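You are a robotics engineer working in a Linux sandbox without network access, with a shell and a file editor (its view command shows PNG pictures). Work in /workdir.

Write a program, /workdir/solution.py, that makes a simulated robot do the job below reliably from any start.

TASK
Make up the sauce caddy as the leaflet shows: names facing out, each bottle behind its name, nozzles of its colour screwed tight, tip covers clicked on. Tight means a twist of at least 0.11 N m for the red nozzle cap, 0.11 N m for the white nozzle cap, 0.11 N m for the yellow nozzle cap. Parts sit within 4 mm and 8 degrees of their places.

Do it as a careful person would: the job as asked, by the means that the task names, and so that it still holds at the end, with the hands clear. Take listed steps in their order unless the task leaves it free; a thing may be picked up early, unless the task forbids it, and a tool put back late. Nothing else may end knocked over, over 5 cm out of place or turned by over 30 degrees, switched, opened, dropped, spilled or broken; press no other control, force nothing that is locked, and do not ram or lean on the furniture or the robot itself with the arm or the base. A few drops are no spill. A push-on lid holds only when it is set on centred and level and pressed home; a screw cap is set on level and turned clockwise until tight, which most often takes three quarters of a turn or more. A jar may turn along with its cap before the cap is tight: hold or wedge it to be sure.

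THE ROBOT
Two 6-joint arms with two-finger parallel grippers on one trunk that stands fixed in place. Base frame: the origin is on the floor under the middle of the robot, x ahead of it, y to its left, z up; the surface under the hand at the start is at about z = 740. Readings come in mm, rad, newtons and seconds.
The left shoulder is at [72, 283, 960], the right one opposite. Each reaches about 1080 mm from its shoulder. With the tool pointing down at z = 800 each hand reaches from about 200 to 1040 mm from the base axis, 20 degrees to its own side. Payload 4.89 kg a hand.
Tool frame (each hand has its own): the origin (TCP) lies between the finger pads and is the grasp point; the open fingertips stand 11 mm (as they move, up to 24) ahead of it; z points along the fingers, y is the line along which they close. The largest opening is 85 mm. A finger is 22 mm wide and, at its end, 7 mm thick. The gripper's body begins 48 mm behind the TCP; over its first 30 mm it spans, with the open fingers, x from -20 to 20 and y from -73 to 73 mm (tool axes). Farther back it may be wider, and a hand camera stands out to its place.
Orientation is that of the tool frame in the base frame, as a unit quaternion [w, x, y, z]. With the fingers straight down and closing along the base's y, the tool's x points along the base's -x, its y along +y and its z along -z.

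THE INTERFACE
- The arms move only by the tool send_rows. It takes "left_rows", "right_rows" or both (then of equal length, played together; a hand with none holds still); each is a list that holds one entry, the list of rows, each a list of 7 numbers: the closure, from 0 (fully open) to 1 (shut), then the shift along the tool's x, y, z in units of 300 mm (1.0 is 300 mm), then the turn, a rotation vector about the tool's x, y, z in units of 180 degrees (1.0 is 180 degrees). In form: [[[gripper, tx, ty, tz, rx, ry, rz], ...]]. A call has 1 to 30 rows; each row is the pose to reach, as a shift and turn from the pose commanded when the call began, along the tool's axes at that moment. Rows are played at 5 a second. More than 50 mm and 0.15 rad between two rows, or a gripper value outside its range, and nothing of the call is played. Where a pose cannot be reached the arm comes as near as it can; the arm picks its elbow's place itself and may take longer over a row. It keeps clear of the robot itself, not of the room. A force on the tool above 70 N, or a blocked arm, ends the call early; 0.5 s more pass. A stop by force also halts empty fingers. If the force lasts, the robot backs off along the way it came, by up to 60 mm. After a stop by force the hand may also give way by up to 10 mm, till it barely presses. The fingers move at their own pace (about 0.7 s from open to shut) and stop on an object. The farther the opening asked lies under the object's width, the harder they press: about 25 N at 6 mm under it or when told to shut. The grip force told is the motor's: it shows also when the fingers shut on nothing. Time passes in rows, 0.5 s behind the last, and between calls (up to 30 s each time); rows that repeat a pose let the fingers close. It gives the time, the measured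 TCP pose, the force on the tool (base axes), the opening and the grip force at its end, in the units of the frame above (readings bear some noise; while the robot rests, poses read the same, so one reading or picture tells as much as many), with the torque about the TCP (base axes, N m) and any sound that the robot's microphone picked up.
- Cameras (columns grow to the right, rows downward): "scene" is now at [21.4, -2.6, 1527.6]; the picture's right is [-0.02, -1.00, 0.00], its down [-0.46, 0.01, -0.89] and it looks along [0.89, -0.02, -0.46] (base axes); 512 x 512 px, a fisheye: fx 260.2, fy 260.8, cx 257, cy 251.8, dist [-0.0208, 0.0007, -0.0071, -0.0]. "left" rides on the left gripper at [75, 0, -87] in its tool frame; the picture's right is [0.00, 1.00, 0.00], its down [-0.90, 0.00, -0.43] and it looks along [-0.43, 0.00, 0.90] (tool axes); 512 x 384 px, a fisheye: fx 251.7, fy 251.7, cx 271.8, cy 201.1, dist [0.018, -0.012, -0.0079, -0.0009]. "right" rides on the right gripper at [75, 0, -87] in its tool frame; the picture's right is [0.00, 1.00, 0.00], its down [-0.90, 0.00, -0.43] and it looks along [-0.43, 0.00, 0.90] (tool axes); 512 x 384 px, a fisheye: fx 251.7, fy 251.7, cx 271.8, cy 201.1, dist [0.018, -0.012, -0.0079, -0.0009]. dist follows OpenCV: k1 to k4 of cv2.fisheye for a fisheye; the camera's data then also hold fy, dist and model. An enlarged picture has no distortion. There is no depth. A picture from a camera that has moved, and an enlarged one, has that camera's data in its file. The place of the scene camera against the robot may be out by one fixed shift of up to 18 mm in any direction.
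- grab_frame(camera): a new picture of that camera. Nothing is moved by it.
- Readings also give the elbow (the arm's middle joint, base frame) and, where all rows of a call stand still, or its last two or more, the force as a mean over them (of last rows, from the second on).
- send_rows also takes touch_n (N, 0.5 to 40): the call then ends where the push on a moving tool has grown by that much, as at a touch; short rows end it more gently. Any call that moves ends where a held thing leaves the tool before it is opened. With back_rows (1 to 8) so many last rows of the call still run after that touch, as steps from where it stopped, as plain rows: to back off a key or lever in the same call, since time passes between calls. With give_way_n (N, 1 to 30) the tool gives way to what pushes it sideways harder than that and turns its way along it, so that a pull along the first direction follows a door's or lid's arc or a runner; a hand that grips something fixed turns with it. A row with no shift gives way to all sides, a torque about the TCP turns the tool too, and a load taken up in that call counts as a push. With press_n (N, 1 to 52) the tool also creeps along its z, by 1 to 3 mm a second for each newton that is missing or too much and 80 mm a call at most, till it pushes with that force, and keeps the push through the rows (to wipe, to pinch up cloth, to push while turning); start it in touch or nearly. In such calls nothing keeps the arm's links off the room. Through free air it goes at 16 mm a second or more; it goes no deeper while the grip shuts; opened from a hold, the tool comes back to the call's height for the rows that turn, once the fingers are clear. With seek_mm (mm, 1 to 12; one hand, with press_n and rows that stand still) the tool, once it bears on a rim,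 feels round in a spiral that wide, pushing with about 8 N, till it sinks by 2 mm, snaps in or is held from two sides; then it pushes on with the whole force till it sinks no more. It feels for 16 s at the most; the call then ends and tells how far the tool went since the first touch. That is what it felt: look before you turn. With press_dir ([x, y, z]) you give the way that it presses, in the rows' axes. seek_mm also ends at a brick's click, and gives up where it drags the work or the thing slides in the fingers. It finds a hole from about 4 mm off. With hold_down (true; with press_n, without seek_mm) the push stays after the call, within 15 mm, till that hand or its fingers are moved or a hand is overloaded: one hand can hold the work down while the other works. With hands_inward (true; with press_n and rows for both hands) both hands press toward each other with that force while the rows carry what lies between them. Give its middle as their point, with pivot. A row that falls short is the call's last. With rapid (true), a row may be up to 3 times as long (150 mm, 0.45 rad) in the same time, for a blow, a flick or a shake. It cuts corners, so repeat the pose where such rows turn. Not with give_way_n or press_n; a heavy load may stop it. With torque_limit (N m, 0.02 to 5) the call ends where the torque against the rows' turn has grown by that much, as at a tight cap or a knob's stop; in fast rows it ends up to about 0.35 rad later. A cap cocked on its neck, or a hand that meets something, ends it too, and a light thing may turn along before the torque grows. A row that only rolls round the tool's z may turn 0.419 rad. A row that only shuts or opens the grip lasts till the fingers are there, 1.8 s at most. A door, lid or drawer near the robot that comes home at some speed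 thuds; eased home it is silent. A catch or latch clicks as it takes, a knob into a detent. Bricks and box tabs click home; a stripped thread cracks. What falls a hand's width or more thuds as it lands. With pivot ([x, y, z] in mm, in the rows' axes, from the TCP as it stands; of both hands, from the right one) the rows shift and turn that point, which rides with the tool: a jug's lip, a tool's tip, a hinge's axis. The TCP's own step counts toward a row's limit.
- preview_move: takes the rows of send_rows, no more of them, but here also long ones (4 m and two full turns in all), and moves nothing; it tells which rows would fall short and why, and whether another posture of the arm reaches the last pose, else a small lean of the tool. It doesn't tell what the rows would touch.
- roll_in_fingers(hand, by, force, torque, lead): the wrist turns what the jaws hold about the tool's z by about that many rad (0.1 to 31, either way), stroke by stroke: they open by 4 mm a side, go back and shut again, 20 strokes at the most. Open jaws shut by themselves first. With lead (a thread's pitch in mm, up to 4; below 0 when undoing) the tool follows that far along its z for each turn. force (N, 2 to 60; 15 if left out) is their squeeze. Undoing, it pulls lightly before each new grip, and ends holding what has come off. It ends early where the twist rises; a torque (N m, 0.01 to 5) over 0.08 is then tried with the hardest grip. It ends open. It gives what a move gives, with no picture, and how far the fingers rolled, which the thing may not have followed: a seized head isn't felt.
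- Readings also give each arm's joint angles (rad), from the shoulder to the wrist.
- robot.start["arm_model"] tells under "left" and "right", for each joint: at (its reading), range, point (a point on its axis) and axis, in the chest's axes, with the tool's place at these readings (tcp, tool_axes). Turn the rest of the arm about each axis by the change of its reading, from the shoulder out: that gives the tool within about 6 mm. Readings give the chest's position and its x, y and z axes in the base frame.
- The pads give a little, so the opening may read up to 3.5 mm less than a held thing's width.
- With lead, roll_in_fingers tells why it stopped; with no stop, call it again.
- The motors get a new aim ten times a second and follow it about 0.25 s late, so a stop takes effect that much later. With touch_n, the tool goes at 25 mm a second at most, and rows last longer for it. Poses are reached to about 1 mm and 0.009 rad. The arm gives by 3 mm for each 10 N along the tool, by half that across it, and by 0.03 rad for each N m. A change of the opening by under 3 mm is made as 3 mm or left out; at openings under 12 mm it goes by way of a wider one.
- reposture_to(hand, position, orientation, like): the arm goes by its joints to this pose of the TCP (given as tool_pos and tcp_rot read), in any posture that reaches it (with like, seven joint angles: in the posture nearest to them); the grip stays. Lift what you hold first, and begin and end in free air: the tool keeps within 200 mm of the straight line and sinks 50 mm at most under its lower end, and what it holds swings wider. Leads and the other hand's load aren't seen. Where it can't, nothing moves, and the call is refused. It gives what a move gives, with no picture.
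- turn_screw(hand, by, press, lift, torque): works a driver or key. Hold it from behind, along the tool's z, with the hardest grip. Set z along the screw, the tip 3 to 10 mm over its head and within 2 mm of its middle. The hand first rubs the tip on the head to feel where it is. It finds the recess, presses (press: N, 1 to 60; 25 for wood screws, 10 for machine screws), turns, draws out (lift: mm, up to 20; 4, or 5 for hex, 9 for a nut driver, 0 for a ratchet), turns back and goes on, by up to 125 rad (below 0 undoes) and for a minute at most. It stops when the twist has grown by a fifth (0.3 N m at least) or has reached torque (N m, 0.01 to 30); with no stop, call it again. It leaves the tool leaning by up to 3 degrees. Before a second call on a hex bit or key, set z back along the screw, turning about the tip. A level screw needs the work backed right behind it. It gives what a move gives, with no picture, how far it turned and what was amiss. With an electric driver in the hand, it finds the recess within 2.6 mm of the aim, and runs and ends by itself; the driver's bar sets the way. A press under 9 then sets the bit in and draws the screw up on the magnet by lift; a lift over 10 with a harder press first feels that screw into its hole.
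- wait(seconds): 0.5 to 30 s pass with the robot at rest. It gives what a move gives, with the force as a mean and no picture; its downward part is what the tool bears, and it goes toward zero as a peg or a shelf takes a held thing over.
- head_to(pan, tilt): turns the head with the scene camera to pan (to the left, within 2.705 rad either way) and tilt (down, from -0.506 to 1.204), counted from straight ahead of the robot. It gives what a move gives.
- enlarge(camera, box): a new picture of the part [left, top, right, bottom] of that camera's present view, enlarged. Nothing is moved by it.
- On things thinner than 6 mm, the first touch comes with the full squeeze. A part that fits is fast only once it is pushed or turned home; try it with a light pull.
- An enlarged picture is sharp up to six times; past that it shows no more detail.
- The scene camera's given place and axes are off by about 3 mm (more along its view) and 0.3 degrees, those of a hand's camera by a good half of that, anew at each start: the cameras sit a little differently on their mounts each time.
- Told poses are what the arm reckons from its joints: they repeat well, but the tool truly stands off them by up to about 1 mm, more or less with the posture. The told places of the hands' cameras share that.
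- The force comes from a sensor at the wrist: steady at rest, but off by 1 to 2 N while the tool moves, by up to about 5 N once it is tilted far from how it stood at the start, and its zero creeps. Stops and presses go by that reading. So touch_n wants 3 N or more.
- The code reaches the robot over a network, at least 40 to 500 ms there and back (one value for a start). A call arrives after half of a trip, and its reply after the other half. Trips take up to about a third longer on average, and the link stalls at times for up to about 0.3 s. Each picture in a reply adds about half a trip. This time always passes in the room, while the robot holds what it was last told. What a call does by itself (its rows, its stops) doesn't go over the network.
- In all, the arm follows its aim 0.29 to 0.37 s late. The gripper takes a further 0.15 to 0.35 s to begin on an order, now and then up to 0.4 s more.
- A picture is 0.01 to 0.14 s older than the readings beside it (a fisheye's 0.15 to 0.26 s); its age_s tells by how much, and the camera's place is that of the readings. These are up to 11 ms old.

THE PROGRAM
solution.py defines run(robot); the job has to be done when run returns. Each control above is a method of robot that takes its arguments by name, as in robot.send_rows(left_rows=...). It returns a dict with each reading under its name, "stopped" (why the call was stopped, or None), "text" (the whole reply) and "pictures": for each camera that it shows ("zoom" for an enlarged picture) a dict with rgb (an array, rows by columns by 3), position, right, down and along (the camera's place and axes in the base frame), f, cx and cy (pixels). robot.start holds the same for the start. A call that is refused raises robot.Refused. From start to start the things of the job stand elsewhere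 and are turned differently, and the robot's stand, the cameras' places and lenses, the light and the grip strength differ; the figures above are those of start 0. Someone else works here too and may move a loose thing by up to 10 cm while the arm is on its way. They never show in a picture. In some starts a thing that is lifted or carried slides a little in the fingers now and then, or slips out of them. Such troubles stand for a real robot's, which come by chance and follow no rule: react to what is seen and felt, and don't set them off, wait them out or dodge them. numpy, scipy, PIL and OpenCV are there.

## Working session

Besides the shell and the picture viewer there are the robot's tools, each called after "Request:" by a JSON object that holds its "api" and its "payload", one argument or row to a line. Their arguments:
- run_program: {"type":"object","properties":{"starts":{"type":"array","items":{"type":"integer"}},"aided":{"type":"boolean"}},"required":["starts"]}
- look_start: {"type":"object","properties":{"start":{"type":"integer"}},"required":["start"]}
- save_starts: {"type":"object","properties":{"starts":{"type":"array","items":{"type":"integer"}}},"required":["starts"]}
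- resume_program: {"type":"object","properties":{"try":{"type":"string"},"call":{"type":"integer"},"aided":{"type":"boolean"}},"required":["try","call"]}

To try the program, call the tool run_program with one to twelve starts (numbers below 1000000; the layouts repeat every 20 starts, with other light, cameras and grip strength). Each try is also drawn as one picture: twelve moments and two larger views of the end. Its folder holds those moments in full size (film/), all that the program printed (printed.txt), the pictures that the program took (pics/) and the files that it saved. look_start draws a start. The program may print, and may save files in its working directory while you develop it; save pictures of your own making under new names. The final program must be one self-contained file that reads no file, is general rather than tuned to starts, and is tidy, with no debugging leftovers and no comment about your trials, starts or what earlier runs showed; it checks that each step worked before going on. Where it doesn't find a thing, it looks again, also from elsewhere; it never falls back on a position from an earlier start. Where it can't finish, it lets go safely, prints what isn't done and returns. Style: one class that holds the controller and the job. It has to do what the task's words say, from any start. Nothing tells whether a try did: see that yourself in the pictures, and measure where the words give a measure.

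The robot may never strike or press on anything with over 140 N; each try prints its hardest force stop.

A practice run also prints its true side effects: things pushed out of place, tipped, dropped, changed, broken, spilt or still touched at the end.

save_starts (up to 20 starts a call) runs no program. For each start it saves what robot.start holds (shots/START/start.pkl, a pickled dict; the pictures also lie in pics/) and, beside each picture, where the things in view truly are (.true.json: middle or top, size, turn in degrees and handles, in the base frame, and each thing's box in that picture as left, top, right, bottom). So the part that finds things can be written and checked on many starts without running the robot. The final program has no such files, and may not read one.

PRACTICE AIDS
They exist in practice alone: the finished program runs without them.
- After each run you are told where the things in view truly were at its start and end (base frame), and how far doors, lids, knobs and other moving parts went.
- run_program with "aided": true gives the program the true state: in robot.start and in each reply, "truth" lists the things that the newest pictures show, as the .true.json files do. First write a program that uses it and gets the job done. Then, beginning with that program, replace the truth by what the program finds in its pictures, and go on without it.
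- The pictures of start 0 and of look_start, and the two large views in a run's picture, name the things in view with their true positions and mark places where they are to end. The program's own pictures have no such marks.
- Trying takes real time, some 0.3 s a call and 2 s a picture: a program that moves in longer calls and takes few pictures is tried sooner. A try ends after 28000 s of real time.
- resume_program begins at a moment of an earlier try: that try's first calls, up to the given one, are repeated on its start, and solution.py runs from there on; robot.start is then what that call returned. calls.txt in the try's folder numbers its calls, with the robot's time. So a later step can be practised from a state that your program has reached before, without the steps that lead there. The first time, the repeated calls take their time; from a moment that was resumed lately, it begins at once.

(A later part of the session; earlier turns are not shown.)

```bash
cd /workdir; sed -n 1,420p src/f_job.py
```

```text
# ------------------------------------------------------------------ the job

# How a part is held: its width, the opening to come in with, the height of the straight way up from it, the holds
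# that serve to mount it, and further ones for setting it upright. A hold is the tool's tilt and the place (x, z)
# of the fingertips in the part's frame, and a cost.
Grip = namedtuple("Grip", "width opening lift holds righting")
GRIPS = {
    "strip": Grip(4, 28, 45, [(0, -8, 42, 0), (15, -18, 45, 2), (-15, 0, 45, 2), (30, -18, 47, 4), (-30, 0, 47, 4)],
                  [(0, x, 42, 1) for x in (-85, -50, 50, 85)]),
    "flat strip": Grip(55, 70, 40, [], [(tilt, x, 0.3 + abs(tilt) / 9, abs(tilt) / 8)
                                        for tilt in (0, 12, -12, 24) for x in (-85, -62, -35, 0, 35, 62, 85)]),
    "bottle": Grip(50, 78, 70, [(0, 0, 85, 0), (10, 3, 85, 0.7), (20, 6, 86, 1.2), (30, 9, 87, 2)],
                   [(48, 12, 78, 1), (60, 12, 72, 0.5), (72, 12, 72, 1), (-54, -12, 76, 1.5)]),
    "cap": Grip(41.5, 64, 55, [(0, 0, 2.5, 0), (12, 0, 4.5, 1), (24, 2, 6.5, 2)],
                [(50, 6, 5, 1), (65, 8, 6, 0.5), (80, 9, 7, 0.5), (-65, -8, 6, 1), (-80, -9, 7, 1)]),
    "cover": Grip(14, 34, 35, [(0, 0, 2.5, 0), (15, 0, 5, 1), (30, 1, 7.5, 2), (45, -2, 1.7, 0.3), (60, 0.3, 3.3, 0),
                               (75, 2.9, 8.8, 0.2), (90, 5.8, 9.5, 0.5), (-75, -2.9, 8.8, 1), (-90, -5.8, 9.5, 1)], [])}
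# How a lying part is slid about: the opening, how far the fingertips are over its middle, and whether they pinch it.
SHUNTS = {"strip": [(14, 3, False)], "bottle": [(64, -10, True), (28, 21, False)],
          "cap": [(62, -12, True)], "cover": [(30, -2, True), (19, 1, True), (6, 7, False)]}
Grasp = namedtuple("Grasp", "cost hand hold tool")
Load = namedtuple("Load", "name grip hold pose width")

MOUNT = pose_at((75, 0, -87), 0, -25.5) @ pose_at(yaw=90)
PARKED = {"left": tool_at((450, 650, 1120)), "right": tool_at((450, -650, 1120))}
PARTS = [f"{colour} {kind}" for kind in ("bottle", "cap", "cover") for colour in COLOURS]
SLOT = pose_at((0, -42.5, LEDGE_HEIGHT))
CAP_SEAT, COVER_SEAT, HOLD_WAY = 128.5, 37.0, 70.0
ASKED_NM, SNUG_NM, TIGHT_NM, THREAD = 0.11, 0.2, 0.28, 720.0
X, Y = np.eye(3)[:2]


def other_hand(hand):
    return HANDS[1 - HANDS.index(hand)]


def base_of(name):
    """What a part is mounted on."""
    colour, _, kind = name.rpartition(" ")
    return {"cap": f"{colour} bottle", "cover": f"{colour} cap"}.get(kind, "caddy")


def grip_of(name, pose):
    return GRIPS["flat strip" if is_flat(name, pose) else kind_of(name)]


def frame_of(name, pose):
    """The frame in which holds are given: the part's own; for the strip a level one under its middle or its top edge."""
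    if name != "strip":
        return pose
    level = pose_at(yaw=heading_of(pose[:3, 0]), pitch=-np.degrees(np.arcsin(pose[2, 0])))
    if not is_flat(name, pose):
        return shifted(level, apply(pose, 48 * UP) - apply(level, 48 * UP))
    frame = shifted(level, centre_of(name, pose))
    return frame @ pose_at(bottom_of(name, inv(frame) @ pose) * UP)


def pinched(name, pose):
    """How a part at that pose in the tool frame sits once the pads have squared and centred it."""
    if name == "strip" and abs(pose[1, 1]) > 0.7:
        squared = swung(pose, 1, pose[1, 1] * Y)
    else:
        axis = 0 if name == "strip" else 2
        squared = swung(pose, axis, pose[:3, axis] * (1, 0, 1))
    return shifted(squared, centre_of(name, pose) * (1, 0, 1) - centre_of(name, squared))


class Trouble(Exception):
    """A step did not work. The things named have to be found anew before it is tried again."""

    def __init__(self, why, *lost):
        super().__init__(why)
        self.lost = lost


class CaddyMaker:
    def __init__(self, robot):
        self.robot, self.state = robot, robot.start
        self.closures = dict.fromkeys(HANDS, 0.0)
        self.mounts = dict.fromkeys(HANDS, MOUNT)
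        self.loads = dict.fromkeys(HANDS)
        self.poses = {}
        self.mounted = set()
        self.holes = {}
        self.dropped = set()
        self.doubts = []
        self.strip_ran = Y
        self.seen_at = []
        self.balked_at = {hand: [] for hand in HANDS}

    # -------------------------------------------------------------- moving

    def tool(self, hand):
        w, *xyz = self.state[hand + "_tcp_rot"]
        tool = pose_at(self.state[hand + "_tool_pos"])
        tool[:3, :3] = Rotation.from_quat([*xyz, w]).as_matrix()
        return tool

    def width(self, hand):
        return self.state[hand + "_grip_width"]

    def twist(self, hand):
        return self.state[hand + "_ft_torque"][2]

    def heard(self, sound):
        return sound in str(self.state.get("heard"))

    def send(self, hand, steps, **options):
        """Play one call of steps (shift and turn in the tool's axes); tells why it stopped, if it did."""
        rows = [[self.closures[hand], *(step[:3] / 300).tolist(), *(step[3:] / np.pi).tolist()] for step in steps]
        self.state = self.robot.send_rows(**{hand + "_rows": [rows]}, **options)
        note_reply(self, hand, options)  #D
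        if "out of reach" in self.state["text"]:
            self.shun(hand, self.tool(hand))
        load = self.loads[hand]
        gone = "left the tool" in str(self.state["stopped"])
        if load and load.width > 1.5 and (gone or abs(self.width(hand) - load.width) > 1.5):
            self.loads[hand] = load._replace(width=0 if gone else self.width(hand))
            raise Trouble(f"the {load.name} slipped", load.name)
        return self.state["stopped"]

    def shun(self, hand, tool):
        """Plan round this pose from now on, where there is another way."""
        self.balked_at[hand].append(apply(tool, -WRIST * UP))

    def follow(self, hand, way, pace=40):
        """Go through the stances in free air: gently with a load, and with an upright bottle ready to stop at a touch."""
        load = self.loads[hand]
        guard = {"touch_n": 4} if load and kind_of(load.name) == "bottle" and np.ptp(np.array(way)[:, 4]) < 35 else {}
        for tools in paced(way, 22 if load else pace):
            back = inv(self.tool(hand))
            if self.send(hand, [step_of(back @ tool) for tool in tools], **guard):
                raise Trouble(f"the {hand} arm was stopped on its way", *[load.name] if load else [])
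            if norm(self.tool(hand)[:3, 3] - tools[-1][:3, 3]) > 8:
                self.shun(hand, tools_of(way[-1])[0])
                raise Trouble(f"the {hand} arm fell short")

    def straight(self, hand, goal, pace=25.0, **options):
        step = step_of(inv(self.tool(hand)) @ goal)
        shares = eased(max(norm(step[:3]) / pace, norm(step[3:]) / 0.1))
        return self.send(hand, np.outer(np.r_[shares, 1], step), **options)

    def settle(self, hand, goal, pace=25.0):
        """Go straight to a pose nearby and trim away what the arm misses it by."""
        for _ in range(3):
            miss = step_of(inv(self.tool(hand)) @ goal)
            if norm(miss[:3]) < 0.25 and norm(miss[3:]) < 0.002:
                return
            if self.straight(hand, goal, pace) or norm(self.tool(hand)[:3, 3] - goal[:3, 3]) > 4:
                raise Trouble(f"the {hand} hand did not get to its place")

    def touch(self, hand, by, force, pace=4.0):
        """Shift the tool till it pushes with the force; tells whether it did."""
        return bool(self.straight(hand, shifted(self.tool(hand), by), max(pace, norm(by) / 25), touch_n=force))

    def rise(self, hand, height):
        if self.straight(hand, shifted(self.tool(hand), height * UP), 15.0):
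            raise Trouble(f"the {hand} hand was stopped going up")

    def set_opening(self, hand, opening):
        self.closures[hand] = float(1 - opening / 85)
        self.send(hand, np.zeros((2, 6)))

    def balls(self, hand, tools, opening, load=None):
        """Strain of the arm, and all that moves with it, at each of the tool poses."""
        riding = hand_balls(opening)
        if load:
            riding = np.vstack([riding, load_balls(shape_of(load.name), load.pose)])
        strain, arm = posture(hand, tools)
        for wrist in self.balked_at[hand]:
            strain += 12 * np.maximum(0, 1 - norm(arm[:, 0, :3] - wrist, axis=1) / 90)
        return strain, np.concatenate([carried(tools, riding), arm], 1)

    def room(self, hand, tools, opening, load=None, but=(), others=None):
        """Strain, gap to the things (and to other balls) and height over the worktop at each of the tool poses."""
        strain, balls = self.balls(hand, tools, opening, load)
        gaps = [gap_to(balls, shape_of(name), pose) for name, pose in self.poses.items() if name not in but]
        gaps.append(np.minimum(FAR, 800 - (np.abs(balls[..., 1]) + balls[..., 3]).max(1)))
        for post, radius in (((0, 0), TRUNK), ((72, 283 if hand == "right" else -283), SHOULDER)):
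            gaps.append((norm(balls[..., :2] - post, axis=-1) - balls[..., 3]).min(1) - radius)
        if others is not None:
            gaps.append(gap_between(balls, others))
        return strain, np.min(gaps, 0), (balls[..., 2] - balls[..., 3]).min(1) - TABLE

    def costs(self, hand, tools, opening, away, but=()):
        """How awkward it is to reach each of the tool poses and to go straight away from it by the given shift."""
        ways = np.stack([tools] * 4)
        ways[..., :3, 3] += np.array([0, 0.15, 0.45, 1])[:, None, None] * away
        strain, gaps, heights = self.room(hand, ways.reshape(-1, 4, 4), opening, but=but)
        costs = np.where((gaps > 0) & (heights > 0), strain + 4 * np.maximum(0, 1 - gaps / 15) ** 2, np.inf)
        return costs.reshape(4, -1).max(0)

    def travel(self, hand, goal, alone=True):
        """Go to the pose: an empty hand high over the things, a load no higher than it has to be.

        Alone, the other hand is parked first.
        """
        other = other_hand(hand)
        if alone:
            self.park(other)
        start, end = stance_of(hand, self.tool(hand)), stance_of(hand, goal)
        others = self.balls(other, self.tool(other)[None], self.width(other), self.loads[other])[1][0]
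        load, opening = self.loads[hand], self.width(hand)
        if load and load.grip is GRIPS["strip"]:  # One end may have swung down.
            load = load._replace(pose=shifted(load.pose, 20 * UP))
        if effort_of(end - start, 40) < 2:
            strain, gaps, _ = self.room(hand, tools_of(np.linspace(start, end, 7)), opening, load, others=others)
            if gaps.min() > min(10, gaps[0], gaps[-1]) - 1:
                return self.follow(hand, [start, end])
        for turning in turnings(start, end):
            grid, first, last = stances_round(start, end, turning)
            strain, gaps, heights = (np.reshape(values, grid.shape[:3])
                                     for values in self.room(hand, tools_of(grid), opening, load, others=others))
            tolls = 1 + strain / 2 + 30 * (np.maximum(0, 1 - gaps / 28) ** 2 + np.maximum(0, 1 - heights / 28) ** 2)
            tolls += heights / 25 if load else 6 * np.maximum(0, 1 - heights / 160)
            gaps = np.minimum(gaps, heights)
            tolls[gaps < min(10, gaps[first], gaps[last]) - 1] = np.inf
            tolls[first] = 1
            way = cheapest_way(grid, tolls, first, last)
            if way is not None:
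                return self.follow(hand, way)
        raise Trouble(f"the {hand} arm has no free way")

    def park(self, hand):
        if norm(self.tool(hand)[:3, 3] - PARKED[hand][:3, 3]) > 20:
            load = self.loads[hand]
            tilt = tilt_of(self.tool(hand)) if load and kind_of(load.name) == "bottle" else 0
            self.travel(hand, tool_at(PARKED[hand][:3, 3], 0, tilt), alone=False)

    # -------------------------------------------------------------- looking

    def zoom(self, hand, point, radius):
        """An enlarged picture of the hand's camera that shows the ball of that radius round the point."""
        lens, local = self.robot.start["pictures"][hand], apply(inv(self.tool(hand) @ MOUNT), point)
        aside = norm(local[:2]) + 1e-9
        centre = np.array([lens["cx"], lens["cy"]]) + lens["f"] * np.arctan2(aside, local[2]) * local[:2] / aside
        size = np.array(lens["rgb"].shape[1::-1])
        half = np.clip(lens["f"] * np.arctan(radius / norm(local)), 42, size[1] / 2)
        centre = np.clip(centre, half, size - half)
        return self.robot.enlarge(camera=hand, box=np.r_[centre - half, centre + half].tolist())["pictures"]["zoom"]

    def look(self, hand, point, radius):
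        picture = self.zoom(hand, point, radius)
        tool = camera_of(picture) @ inv(MOUNT)
        tool[:3, 3] = self.tool(hand)[:3, 3]
        note_view(self, hand, tool @ self.mounts[hand])  #D
        return make_view(picture, tool @ self.mounts[hand])

    def calibrate(self, hand):
        self.set_opening(hand, 85)
        for yaw in (0, 40, -40):
            self.travel(hand, PARKED[hand] @ pose_at(yaw=yaw), alone=False)
            mount, match = calibrate(self.zoom(hand, self.tool(hand)[:3, 3], 59), MOUNT)
            note("calibrated", hand, mount[:3, 3], match)  #D
            if match > 0.7:
                self.mounts[hand] = mount
                return

    def overview(self):
        """The whole worktop from the head, with the arms out of the way."""
        for hand in HANDS:
            self.park(hand)
        self.state = self.robot.head_to(pan=0.0, tilt=0.82)
        lens = self.robot.start["pictures"]["scene"]
        boxes = [[lens["cx"] + left, lens["cy"] - 85, lens["cx"] + left + 179, lens["cy"] + 94] for left in (-177, -2)]
        pictures = [self.robot.enlarge(camera="scene", box=box)["pictures"]["zoom"] for box in boxes]
        return join_views([make_view(picture, camera_of(picture)) for picture in pictures])

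    def solids(self, but=()):
        """All that may hide something: the things and the fingers with what they hold."""
        found = [apply(pose, solid) for name, pose in self.poses.items() if name not in but for solid in shape_of(name)["solids"]]
        for hand, load in self.loads.items():
            found += [apply(self.tool(hand), solid) for solid in finger_solids(self.width(hand))]
            if load and load.name not in but:
                found += [apply(self.tool(hand) @ load.pose, solid) for solid in shape_of(load.name)["solids"]]
        return found

    def view_from_above(self, point, distance, radius, slant=0, but=(), sides=()):
        """Bring a hand's camera over the point, with a free line of sight and if possible to one of the sides, and look."""
        choices = []
        for hand in HANDS:
            load = self.loads[hand]
            tilts = [tilt_of(self.tool(hand))] if load else (-12, 0, 12, 24, 36)
            stances = list(itertools.product(range(-120, 121, 20), tilts))
            tools = np.array([tool_at(point, yaw, tilt) @ pose_at((-20, 0, -distance)) for yaw, tilt in stances])
            strain, gaps, heights = self.room(hand, tools, self.width(hand), load)
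            eyes = (tools @ MOUNT)[:, None, :3, 3]
            sight = point + (eyes - point) * np.linspace(0.05, 0.7, 14)[:, None]
            sight = np.dstack([sight, np.zeros(sight.shape[:2])])
            clear = np.min([gap_to(sight, shape_of(name), pose) for name, pose in self.poses.items() if name not in but]
                           + [np.full(len(tools), 40)], 0)
            costs = strain + np.abs(np.array(stances)[:, 1] - slant) / 40 + 2 * np.clip(1 - clear / 15, 0, 1)
            if len(sides):
                costs += np.maximum(0, 3 - ((eyes[:, 0] - point) @ np.transpose(sides)).max(1) / 45)
            costs += 3 * bool(load) + norm(tools[:, :3, 3] - self.tool(hand)[:3, 3], axis=1) / 1500
            choices += [(cost, hand, tool) for cost, tool, free in zip(costs, tools, (gaps > 20) & (heights > 50)) if free]
        cost, hand, tool = min(choices, key=lambda choice: choice[0], default=(np.inf, None, None))
        if np.isinf(cost):
            return None
        if not self.loads[hand] and self.width(hand) < 80:
            self.set_opening(hand, 85)
        self.travel(hand, tool)
        return self.look(hand, point, radius)

    def fit(self, views, name, pose, search=0.0, spread=3.0):
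        """Refit the pose of a thing that is at rest; gives it with the share of matching edges."""
        shape, shifts = shape_of(name), [spread * X, spread * Y, 0.3 * UP]
        turns = [] if " " in name and lean_of(pose) < 45 else [spread * UP * (3 if " " in name else 0.5)]
        if name == "strip" and name in self.dropped:
            shifts[2], turns = spread * UP, turns + [2 * spread * pose[:3, 0], 0.7 * spread * np.cross(pose[:3, 0], UP)]
        elif turns and name in self.dropped and kind_of(name) != "cover":
            shifts[2], turns = spread / 3 * UP, turns + [spread * pose[:3, 1]]
        freedoms = freedoms_of(pose, shifts, turns, centre_of(name, pose))
        blockers = self.solids(but=self.beside(name) + ["rest"] * (name not in self.dropped))
        blockers += [apply(place, solid) for part, place in self.riders(name, pose).items() for solid in shape_of(part)["solids"]]
        fits = [refine(views, shape, pose, freedoms, blockers, reaches=(4, 3, 2.5, 2.5))]
        fits += [refine(views, shape, align(view, shape, pose, freedoms, search, blockers)[0], freedoms, blockers) for view in views]
        pose, match = max(fits, key=lambda fit: fit[1])
        if name in self.dropped:
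            match *= min(1, max(contour(view, shape, pose, blockers)[3] for view in views) / 0.5)
        return settled(name, pose), match

    def riders(self, name, pose):
        """The poses of the parts that move with the thing, if it has this pose."""
        return {part: pose @ inv(self.poses[name]) @ self.poses[part] for part in self.mounted if name == "caddy"}

    def remember(self, name, pose):
        """Note a thing's pose, and with it the poses of what belongs to it."""
        self.poses.update(self.riders(name, pose))
        if name == "caddy":
            self.poses.pop("leeway", None)
        if name == "strip" and name not in self.mounted | self.dropped:
            self.poses["rest"] = shifted(pose, -STRIP_ON_REST * UP)
        if name == "strip":
            self.strip_ran = pose[:3, 0]
        self.poses[name] = pose
        self.seen_at.append(pose[:2, 3])

    def seat_of(self, name):
        colour, _, kind = name.rpartition(" ")
        places = {"strip": SLOT, "bottle": pose_at((self.holes.get(colour, 0), 0, HOLE_FLOOR)),
                  "cap": pose_at((0, 0, CAP_SEAT)), "cover": pose_at((0, 0, COVER_SEAT))}
        return self.poses[base_of(name)] @ places[kind]

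    def beside(self, name):
        """The thing, what it may lie on and what moves with it: these do not hide it."""
        if name == "caddy":
            return [name, "leeway", *self.mounted]
        if name not in self.dropped:
            return [name, "rest"] if name == "strip" else [name]
        return [name] if name == "strip" else [name, "rest", "caddy"]

    def detect(self, view, name, region=on_worktop):
        dropped = name in self.dropped
        caddy = self.poses.get("caddy") if dropped or name == "caddy" and self.mounted else None
        return detect(view, name, self.solids(self.beside(name) + ["caddy"] * dropped), region, dropped, caddy)

    def lies_of(self, view, name, pose):
        """The poses in which a thing may be that was detected at this one."""
        dropped, pixel = name in self.dropped, project(view, centre_of(name, pose))
        if name == "caddy":
            return [pose] if self.mounted else [pose, pose @ pose_at(yaw=180)]
        if not dropped and kind_of(name) != "cover":
            return [pose]
        if name == "strip":
            stances = fallen(name, [heading_of(pose[:3, 0])], range(0, 180, 15))
            stances += [shifted(stance, 9 * UP) for stance in stances[5:8]]
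        else:
            stances = [np.eye(4)] + fallen(name, yaw_of(pose) + np.arange(0, 360, 30 if kind_of(name) == "cover" else 180))
        return [placed(view, pixel, shape_of(name), stance, self.poses.get("caddy") if dropped else None) for stance in stances]

    def inspect(self, name, guess):
        """Look for a thing round a pose with a hand's camera, twice if in doubt, and measure it; tells whether it is there."""
        kind, point, but = kind_of(name), centre_of(name, guess), self.beside(name)
        distance, radius, slant = {"caddy": (190, 190, 20), "strip": (170, 170, 30), "bottle": (170, 130, 5)}.get(kind, (110, 75, 0))
        board = kind == "strip" and name in self.dropped
        two_sided = board or kind == "caddy"
        sides = [-guess[:3, 1]] if kind == "strip" else ()
        if board:
            distance, slant = 185, 5
        if two_sided:
            sides = np.outer((1, -1), np.cross(guess[:3, 0], UP))
        views, options, match, search = [], [], 0.0, 8
        if kind == "caddy" and self.mounted:
            distance, radius, options, search = 260, 250, [guess], 18
        if board and self.over_its_seat(name):
            options = [self.seat_of(name) @ pose_at((0, y, z), 0, pitch)
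                       for y, z, pitch in ((-3, 30, 0), (0, 15, 8), (0, 15, -8), (0, 0, 0))]
        elif board and "rest" in self.poses and norm((guess - self.poses["rest"])[:2, 3]) < 30:
            options = [shifted(self.poses["rest"], height * UP) for height in (STRIP_ON_REST, 26)]
        while len(views) < 2 and (two_sided or not views or 0 < match < 0.8):
            view = self.view_from_above(point, distance, radius, slant, but, sides)
            if view is None:
                break
            views.append(view)
            pose, score = self.detect(view, name, within(point, radius))
            if score > 0.35:
                options += self.lies_of(view, name, pose)
                point, guess = centre_of(name, pose), pose
            fits = [self.fit(views, name, option, search) for option in options if len(views) > board]
            pose, match = max(fits, key=lambda fit: fit[1], default=(None, 0.0))
            note_pose(self, "inspect", name, pose, score, np.sort([f[1] for f in fits])[::-1][:4])  #D
            toward = view["camera"][:3, 3] - point
            sides = np.outer((1, -1), np.cross(guess[:3, 0] if two_sided else toward / norm(toward[:2]), UP))
            if two_sided:
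                sides = sides[sides @ toward <= 0]
        if match < 0.6 or not on_worktop(centre_of(name, pose)):
            return False
        if board:
            pose = self.face_of(views, pose)
        elif kind == "strip":
            self.holes = self.holes or dict(zip(self.names_on(views[0], pose), (-HOLE_PITCH, 0, HOLE_PITCH)))
            if not self.holes:
                return False
        elif kind == "caddy" and not self.mounted:
            pose = max((pose, pose @ pose_at(yaw=180)), key=lambda each: self.clips_shown(views, each))
            pose = self.fit(views, name, pose, search=3)[0]
        self.remember(name, pose)
        return True
```

```bash
cd /workdir; sed -n 421,820p src/f_job.py
```

```text
    def over_its_seat(self, name):
        return {name, base_of(name)} <= set(self.poses) and norm((self.poses[name] - self.seat_of(name))[:2, 3]) < 15

    def on_its_seat(self, name):
        """Whether the part is seen at its place: the strip with its names facing out, a cap loose on its neck."""
        seat = shifted(self.seat_of(name), 6 * (kind_of(name) == "cap") * UP)
        distance, radius = (170, 170) if name == "strip" else (130, 25 + middle_of(shape_of(name))[2])
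        right, back = self.poses["caddy"][:3, :2].T
        for sides in ([-back], [0.6 * way * right - 0.8 * back for way in (1, -1)]):
            view = self.view_from_above(centre_of(name, seat), distance, radius, 25, [name, "caddy"], sides)
            pose, match = self.fit([view], name, seat, search=3, spread=1.0) if view else (seat, 0)
            note_pose(self, "on seat", name, pose, match, (inv(seat) @ pose)[:3, 3])  #D
            there = match > 0.7 and (np.abs((inv(seat) @ pose)[:3, 3]) < (6, 4, 4)).all()
            if there and (name != "strip" or self.names_on(view, pose) == tuple(self.holes)):
                self.poses[name] = seat if kind_of(name) in ("strip", "bottle") else pose
                return True
        return False

    def clips_shown(self, views, pose):
        """How plainly the steel clips show against the wood of the front, if the caddy has this pose."""
        shares = []
        for view in views:
            clips = silhouette(view, [apply(pose, solid) for solid in CADDY["solids"][2:]])
            clips &= silhouette(view, [apply(pose, CADDY_FRONT)]) & ~silhouette(view, self.solids(but=["caddy"]))
            if apply(inv(pose), view["camera"][:3, 3])[1] < -70 and clips.any():
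                shares.append(1 - np.mean(tints(view)["wood"][clips]))
        note("clips", yaw_of(pose), np.array(shares))  #D
        return max(shares, default=0.23)

    def face_of(self, views, pose):
        """The true pose of a strip that was fitted as a plain board: it still runs the way it did, and its labels may show."""
        middle = pose_at(middle_of(STRIP))
        poses = [pose @ middle @ pose_at(yaw=yaw, pitch=pitch) @ inv(middle) for yaw in (0, 180) for pitch in (0, 180)]
        poses = [each for each in poses if each[:3, 0] @ self.strip_ran > 0]
        view = max(views, key=lambda view: abs(apply(inv(pose), view["camera"][:3, 3])[1]))
        facing, averted = sorted(poses, key=lambda each: apply(inv(each), view["camera"][:3, 3])[1])
        labels = silhouette(view, [apply(facing, label) for label in LABELS["solids"]])
        return facing if (tints(view)["red"] | tints(view)["yellow"])[labels].sum() > 0.15 * labels.sum() else averted

    @staticmethod
    def names_on(view, pose):
        """The colours of the strip's labels, which are the sauces' own, from left to right; none if they do not show."""
        labels = [silhouette(view, [apply(pose, label)]) for label in LABELS["solids"]]
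        shares = {colour: [tints(view)[colour][label].sum() / (label.sum() + 1) for label in labels] for colour in ("red", "yellow")}
        order = {int(np.argmax(each)): colour for colour, each in shares.items() if max(each) > 0.2}
        note("labels", np.array(list(shares.values())).ravel())  #D
        return tuple(order.get(k, "white") for k in range(3)) if len(order) == 2 else ()

    def stand_off(self):
        """Take the hands straight up and away, and keep them well off the filled caddy till it is measured anew."""
        self.poses["leeway"] = self.poses["caddy"]
        for hand in sorted(HANDS, key=lambda hand: -self.tool(hand)[2, 3]):
            height = self.room(hand, self.tool(hand)[None], self.width(hand), self.loads[hand])[2][0]
            if height < 215:
                self.rise(hand, 215 - height)
                self.park(hand)

    def locate(self, name, overview=None):
        """Find a thing: where it was last seen, from the head, and last by sweeping the worktop with the hands."""
        if name == "caddy" and self.mounted:
            self.stand_off()
        if self.holder_of(name):
            self.lay_aside(self.holder_of(name))
        if name in self.dropped and self.over_its_seat(name) and self.on_its_seat(name):
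            if kind_of(name) in ("strip", "bottle"):
                self.mounted.add(name)
                self.dropped.discard(name)
            return
        last = self.poses.get(name)
        if last is not None and self.inspect(name, last):
            return
        if name != "caddy":
            self.poses.pop(name, None)
        if name in PARTS:
            self.dropped.add(name)
        around = (last if last is not None else self.poses.get("caddy", pose_at((700, 0, 0))))[:3, 3]
        region = within(around, 300) if name == "strip" and name in self.dropped else on_worktop
        spots = sorted(lattice((540, 840), (-450, -150, 150, 450), (TABLE,)), key=lambda spot: norm((spot - around)[:2]))
        views = itertools.chain([overview or self.overview()], (self.view_from_above(spot, 260, 290) for spot in spots))
        for view in filter(None, views):
            pose, score = self.detect(view, name, region)
            note_pose(self, "search", name, pose, score)  #D
            if score > 0.35 and self.inspect(name, pose):
                return
        if last is not None:
            self.poses[name] = last
        if name == "strip" and self.holes:
            self.dropped.add(name)
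        raise Trouble(f"the {name} is nowhere to be seen", name)

    def survey(self):
        for hand in HANDS:
            self.follow(hand, [stance_of(hand, self.tool(hand)), stance_of(hand, PARKED[hand])])
        for hand in HANDS:
            self.calibrate(hand)
        view = self.overview()
        for name in ["strip", "leaflet", "caddy"] + PARTS:
            pose, score = self.detect(view, name)
            note_pose(self, "overview", name, pose, score)  #D
            if score > 0.35:
                self.remember(name, pose)
        rough = dict(self.poses)
        for name in sorted(["strip", "caddy"] + PARTS, key=lambda name: -rough.get(name, pose_at((0, -900, 0)))[1, 3]):
            self.locate(name, view)
        if "leaflet" in rough:
            errors = [centre_of(name, self.poses[name]) - centre_of(name, rough[name]) for name in rough if name != "leaflet"]
            self.poses["leaflet"] = shifted(rough["leaflet"], np.median(errors, 0))

    # -------------------------------------------------------------- handling

    def grasps(self, name, pose, lift=None, righting=False):
        """The best way for each hand and hold to have the part at that pose in the fingers."""
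        grip, frame, best = grip_of(name, pose), frame_of(name, pose), {}
        turns = [turn for turn in range(0, 360, 180 if name == "strip" else 10) if abs((frame @ pose_at(yaw=turn))[2, 1]) < 0.1]
        for k, (tilt, x, z, extra) in enumerate(grip.holds + grip.righting * righting):
            hold = tool_at((x, 0, z), 0, tilt) @ pose_at((0, 0, -tip_ahead(grip.width)))
            tools = np.array([frame @ pose_at(yaw=turn) @ hold for turn in turns])
            for hand in HANDS:
                costs = self.costs(hand, tools, grip.opening, (lift or grip.lift) * UP, but=[name]) + extra
                for cost, turn, tool in zip(costs, turns, tools):
                    key = hand, (k, turn if name == "strip" else 0)
                    if cost < best.get(key, [np.inf])[0]:
                        best[key] = Grasp(cost, *key, tool)
        return list(best.values())

    @staticmethod
    def pair(picks, places):
        """The cheapest grasp among the picks that one of the places goes with, and what both cost."""
        pairs = [(pick.cost + place.cost, pick) for pick in picks for place in places if pick[1:3] == place[1:3]]
        return min(pairs, key=lambda pair: pair[0], default=(np.inf, None))

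    def free_spots(self, name, near):
        """Free spots amid the things, spread out, those near the given point first."""
        amid = cv2.convexHull(np.float32(self.seen_at))
        spots = np.array([spot for spot in lattice(range(450, 900, 25), range(-425, 426, 25), (TABLE,))
                          if cv2.pointPolygonTest(amid, tuple(spot[:2]), True) > -15])
        probes = np.c_[spots + 10 * UP, np.full(len(spots), 45)][:, None]
        gaps = np.min([gap_to(probes, shape_of(other), pose) for other, pose in self.poses.items() if other != name], 0)
        chosen = []
        for k in np.argsort(norm((spots - near)[:, :2], axis=1) / 6 + norm(spots[:, :2] - (620, 0), axis=1) / 18 - gaps):
            if gaps[k] > 0 and all(norm(spots[k] - spot) > 70 for spot in chosen):
                chosen.append(spots[k])
        return chosen[:24]

    def halts(self, name, near):
        """Poses in which the part may be let go at free spots, each with the pose in which it then comes to rest."""
        stances = [(np.eye(4), np.eye(4))]
        if kind_of(name) == "cover":
            stances += [(stance, stance) for stance in fallen(name, (90, -90))]
        elif kind_of(name) == "cap":
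            stances += [(grounded(name, pose_at(yaw=yaw, pitch=38)), np.eye(4)) for yaw in (0, 90, 180, 270)]
        elif name == "strip":
            stances = [(stance, stance) for stance in [pose_at(yaw=90)] + fallen(name, (90,))]
        return [(shifted(stance, spot), shifted(rest, spot)) for spot in self.free_spots(name, near) for stance, rest in stances]

    def pick(self, name, grasp):
        hand, pose = grasp.hand, self.poses[name]
        grip, hold, shape = grip_of(name, pose), inv(frame_of(name, pose)) @ grasp.tool, shape_of(name)
        self.set_opening(hand, 85)
        self.travel(hand, shifted(grasp.tool, grip.lift * UP))
        view = self.look(hand, centre_of(name, pose), 18 + norm(middle_of(shape) - np.vstack(shape["solids"]), axis=1).max())
        pose, match = self.fit([view], name, pose, search=6, spread=1.5)
        note_pose(self, "pick", name, pose, match)  #D
        if match < 0.55:
            raise Trouble(f"the {name} is not where it was", name)
        self.remember(name, pose)
        tool = frame_of(name, pose) @ hold
        self.set_opening(hand, grip.opening)
        feel = grip.lift if name in self.dropped else 12
        self.settle(hand, shifted(tool, feel * UP), 15.0)
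        self.touch(hand, -feel * UP, 6)
        if self.tool(hand)[2, 3] > tool[2, 3] + 2.5:
            self.rise(hand, tool[2, 3] + grip.lift - self.tool(hand)[2, 3])
            self.shun(hand, tool)
            raise Trouble(f"the fingers met something beside the {name}", "caddy", name)
        self.set_opening(hand, 0)
        if abs(self.width(hand) - grip.width) > min(3.5, grip.width / 2):
            self.set_opening(hand, grip.opening)
            self.rise(hand, grip.lift)
            raise Trouble(f"the fingers missed the {name}", name)
        self.hold(hand, name, grip, grasp.hold, self.poses.pop(name))
        self.rise(hand, 42 if grip is GRIPS["strip"] else 26)

    def hold(self, hand, name, grip, hold, pose):
        self.loads[hand] = Load(name, grip, hold, pinched(name, inv(self.tool(hand)) @ pose), self.width(hand))

    def release(self, hand):
        """Let go of the load where it is, and go up from it."""
        load, self.loads[hand] = self.loads[hand], None
        self.set_opening(hand, load.grip.opening)
        self.rise(hand, load.grip.lift)

    def held_pose(self, hand):
        return self.tool(hand) @ self.loads[hand].pose

    def holder_of(self, name):
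        return next((hand for hand, load in self.loads.items() if load and load.name == name), None)

    def tool_for(self, hand, goal):
        """The tool pose that brings the load to the goal; a round part may end up turned about its axis."""
        if self.loads[hand].name != "strip":
            goal = shifted(swung(self.held_pose(hand), 2, goal[:3, 2]), (goal - self.held_pose(hand))[:3, 3])
        return goal @ inv(self.loads[hand].pose)

    def refit_load(self, hand, view):
        """Measure how the load sits in the fingers now: it may have slid down and swung about the pads."""
        load, tool, pose = self.loads[hand], self.tool(hand), self.held_pose(hand)
        shape, closing = shape_of(load.name), tool[:3, 1]
        ahead = np.cross(closing, UP)
        shifts, turns, slides = [3 * UP, 0.4 * closing, 0.4 * ahead], [1.5 * closing, 0.2 * ahead], (0, -1, -2, -3, -4, 1)
        if load.name == "strip":
            shifts, turns, slides = [2 * ahead, 0.3 * closing], [0.2 * UP], (0, -1.5, 1.5, -3, 3)
        freedoms = freedoms_of(pose, shifts, turns, apply(tool, (0, 0, tip_ahead(self.width(hand)) - 8)))
        blockers = self.solids(but=[load.name, *self.poses])
        fits = [refine([view], shape, pose @ nudge(slid * freedoms[0]), freedoms, blockers) for slid in slides]
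        pose, match = max(fits, key=lambda fit: fit[1] + 0.05 * (fit is fits[0]))
        note("in hand", load.name, "moved", (pose - self.held_pose(hand))[:3, 3], lean_of(pose), np.array([f[1] for f in fits]))  #D
        if match < 0.45:
            raise Trouble(f"the {load.name} is not in the fingers as it should be", load.name)
        self.loads[hand] = load._replace(pose=inv(tool) @ pose)

    def put_down(self, hand):
        """Feel for the worktop with the load, if it is still in the fingers, and let go."""
        name = self.loads[hand].name
        if self.loads[hand].width > 1.5:
            self.touch(hand, (TABLE - 6 - bottom_of(name, self.held_pose(hand))) * UP, 3.5)
        self.poses[name] = grounded(name, self.held_pose(hand), TABLE)
        self.dropped.add(name)
        if name == "strip":
            self.strip_ran = self.poses[name][:3, 0]
        self.release(hand)

    def lay_aside(self, hand):
        """Put down a load that may hang lower than it did: straight down if there is room, else at a free spot."""
        load, tool, held = self.loads[hand], self.tool(hand), self.held_pose(hand)
        down = np.array([shifted(tool, share * (TABLE - bottom_of(load.name, held)) * UP) for share in np.linspace(0, 1, 9)])
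        _, gaps, heights = self.room(hand, down, load.grip.opening, load)
        if load.width > 1.5 and (gaps.min() < 6 or heights.min() < -16):
            self.rise(hand, load.grip.lift - 15)
            self.loads[hand] = load._replace(pose=inv(self.tool(hand)) @ held, width=self.width(hand))
            places = (place for pose, _ in self.halts(load.name, held[:3, 3]) if grip_of(load.name, pose) is load.grip
                      for place in self.grasps(load.name, pose, righting=True) if place[1:3] == (hand, load.hold))
            try:
                for place in itertools.islice(places, 1):
                    self.travel(hand, shifted(place.tool, (load.grip.lift + 10) * UP))
            finally:
                self.loads[hand] = self.loads[hand]._replace(pose=load.pose)
        self.put_down(hand)

    def onward(self, name, pose, places):
        """What it costs to bring the part from that pose to one of the places without putting it down."""
        return self.plan_hand_over(pose, places)[0] if is_flat(name, pose) else self.pair(self.grasps(name, pose), places)[0]

    def relay(self, name, picks, places, limit):
        """Move the part to a spot, or set it upright, if picking it up from there is easier; tells whether it did."""
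        best = limit, None, None
        for pose, rest in self.halts(name, self.poses[name][:3, 3]):
            stops = self.grasps(name, pose, righting=True)
            first, pick = self.pair(picks, stops)
            cost = first + 1 + self.onward(name, rest, places) if first < best[0] else np.inf
            if cost < best[0]:
                best = cost, pick, self.pair(stops, [pick])[1]
            if best[0] < min(limit, 12 if name == "strip" else 6):
                break
        _, pick, stop = best
        if pick:
            note("relay", name, best[0], stop.tool[:3, 3], pick.hand, pick.hold, stance_of(pick.hand, pick.tool))  #D
            self.pick(name, pick)
            self.travel(pick.hand, shifted(stop.tool, 26 * UP))
            self.put_down(pick.hand)
            self.locate(name)
        return bool(pick)

    def shunts(self, name):
        """Ways to slide a part over the worktop, pinched anyhow or under the fingertips: cost, hand, opening and stances."""
        pose, kind = self.poses[name], kind_of(name)
        centre, axis = centre_of(name, pose), pose[:3, 0 if kind == "strip" else 2]
        points = [centre + along * axis for along in {"strip": (0, -70, 70), "bottle": (-10, -45, 25)}.get(kind, (0,))]
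        yaws = heading_of(axis) + np.arange(0, 360, 180 if kind == "bottle" else 20)
        for opening, rise, pinch in SHUNTS[kind]:
            tools = np.array([tool_at(point + rise * UP, yaw, tilt) @ pose_at((0, 0, -tip_ahead(opening)))
                              for point in points for yaw in yaws for tilt in (0, 15, 30, 42)])
            for hand in HANDS:
                costs = self.costs(hand, tools, opening, 45 * UP, but=[name]) + np.resize((0, 0.5, 1, 1.5), len(tools))
                if np.isinf(costs.min()):
                    continue
                tool = tools[costs.argmin()]
                load, start = Load(name, None, None, inv(tool) @ pose, 0), stance_of(hand, tool)
                for by, turn in itertools.product(np.vstack([ring(far, 0, 12) for far in (35, 75, 130)]),
                                                  (0, 50, -50, 100, -100, 150, -150) if pinch else (0,)):
                    way = np.linspace(start, start + (*by, turn, 0), 9)
                    strain, gaps, _ = self.room(hand, tools_of(way), opening, load, but=[name])
                    if np.isfinite(strain.max()) and gaps.min() > min(2, gaps[0]) - 1:
                        cost = costs.min() + strain[-1] - gaps[-1] / 5 + norm(way[-1, :2] - (650, 0)) / 50 + abs(turn) / 100
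                        yield cost + norm(by) / 100 + 3 * (not pinch), hand, opening, pinch, way

    def shunt(self, name, places):
        """Slide a part that no hold suits as it lies to a spot, and a heading, where one does."""
        pose = self.poses[name]
        wanted = places + [stop for halt, _ in self.halts(name, pose[:3, 3])[:20] for stop in self.grasps(name, halt, righting=True)]
        options = sorted(self.shunts(name), key=lambda option: option[0])
        if not options:
            raise Trouble(f"no hand can get at the {name}", name)

        def outcome(way):
            first, last = tools_of(way[[0, -1]])
            return last @ inv(first) @ pose

        helpful = (each for each in options[:150] if self.pair(self.grasps(name, outcome(each[-1]), righting=True), wanted)[0] < 12)
        _, hand, opening, pinch, way = next(helpful, options[0])
        note("shunt", name, hand, opening, way[0], way[-1] - way[0])  #D
        tool = tools_of(way[0])[0]
        self.set_opening(hand, opening)
        self.travel(hand, shifted(tool, 45 * UP))
        self.touch(hand, (tool - self.tool(hand))[:3, 3] - (0 if pinch else 8) * UP, 4)
        if pinch:
            self.set_opening(hand, 0)
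        way[:, 2] = self.tool(hand)[2, 3] + pinch
        self.poses[name] = outcome(way)
        self.dropped.add(name)
        self.follow(hand, way, pace=8)
        self.set_opening(hand, opening)
        self.rise(hand, 45)
        self.locate(name)

    def plan_hand_over(self, pose, places):
        """Cost, how to pinch the flat strip, where to hold it up on end, and the place for the other hand's hold."""
        seat, best = self.seat_of("strip"), (np.inf, None, None, None)
        spots = lattice((600, 700, 800), (-120, 0, 120), (970, 1030, 1090))
        for pick in sorted(self.grasps("strip", pose, righting=True), key=lambda pick: pick.cost):
            load = Load("strip", GRIPS["flat strip"], pick.hold, inv(pick.tool) @ pose, STRIP_HEIGHT)
            tilt = tilt_of(pick.tool) - tilt_of(frame_of("strip", pose) @ tool_at((0, 0, 0), pick.hold[1])) + 90
            givers = tools_of(np.array([(*spot, yaw, tilt) for spot in spots for yaw in range(-90, 91, 15)], float))
            for place in places:
                relative = load.pose @ inv(seat) @ place.tool
                if (place.hand == pick.hand or pick.cost + place.cost > best[0]
                        or gap_between(carried(relative[None], hand_balls(40)), hand_balls(70))[0] < 8):
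                    continue
                strain, *spare = self.room(pick.hand, givers, STRIP_HEIGHT, load, but=["strip"])
                reach, *more = self.room(place.hand, givers @ relative, 40, but=["strip"])
                costs = np.where(np.min(spare + more, 0) > 25, pick.cost + place.cost + strain + reach, np.inf)
                giver = givers[costs.argmin()][None]
                giving, taking = self.balls(pick.hand, giver, 70)[1], self.balls(place.hand, giver @ relative, 40)[1]
                if costs.min() < best[0] and gap_between(taking, giving[0])[0] > 8:
                    best = costs.min(), pick, giver[0], place
        return best

    def hand_over_strip(self, pick, meeting, place):
        """Pinch the flat strip across its width, hold it up on end, and take it by its faces with the other hand."""
        giver, taker = pick.hand, place.hand
        note("hand over", giver, pick.hold, stance_of(giver, pick.tool), stance_of(giver, meeting), place.hold)  #D
        self.pick("strip", pick)
        self.travel(giver, shifted(pick.tool, 90 * UP))
        self.travel(giver, meeting)
        tool = self.held_pose(giver) @ inv(self.seat_of("strip")) @ place.tool
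        self.set_opening(taker, 40)
        self.travel(taker, tool @ pose_at((0, 0, -50)), alone=False)
        note_close(self, giver)  #D
        self.settle(taker, tool @ pose_at((0, 0, -25)), 10.0)
        met = self.touch(taker, 25 * tool[:3, 2], 4)
        pose, load, self.loads[giver] = self.held_pose(giver), self.loads[giver], None
        if not met:
            self.set_opening(taker, 0)
        if abs(self.width(taker) - GRIPS["strip"].width) < 2:
            self.hold(taker, "strip", GRIPS["strip"], place.hold, pose)
            self.set_opening(giver, 75)
            self.straight(giver, self.tool(giver) @ pose_at((0, 0, -50)))
        else:
            self.loads[giver] = load
            self.set_opening(taker, 40)
            self.straight(taker, tool @ pose_at((0, 0, -50)))
            raise Trouble("the other hand missed the strip", "strip")

    def fetch(self, name, places):
        """Have the part in the fingers in a way that one of the places goes with, regrasping it if need be."""
        if not places:
            raise Trouble(f"no hand reaches the place of the {name}", "caddy")
        for _ in range(7):
            hand = self.holder_of(name)
            suits = [place for place in places if hand and place[1:3] == (hand, self.loads[hand].hold)]
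            if suits:
                return min(suits, key=lambda place: place.cost)
            if hand:
                self.locate(name)
            if is_flat(name, self.poses[name]):
                cost, *plan = self.plan_hand_over(self.poses[name], places)
                if cost < np.inf:
                    self.hand_over_strip(*plan)
                    continue
            picks = self.grasps(name, self.poses[name], righting=True)
            cost, pick = (np.inf, None) if is_flat(name, self.poses[name]) else self.pair(picks, places)
            note("fetch", name, cost, pick and (pick.hand, pick.hold, stance_of(pick.hand, pick.tool)))  #D
            if cost > (9 if name == "strip" else 5) and self.relay(name, picks, places, cost):
                continue
            if pick:
                self.pick(name, pick)
            else:
                self.shunt(name, places)
        raise Trouble(f"the {name} could not be taken in a way that suits its place")
```

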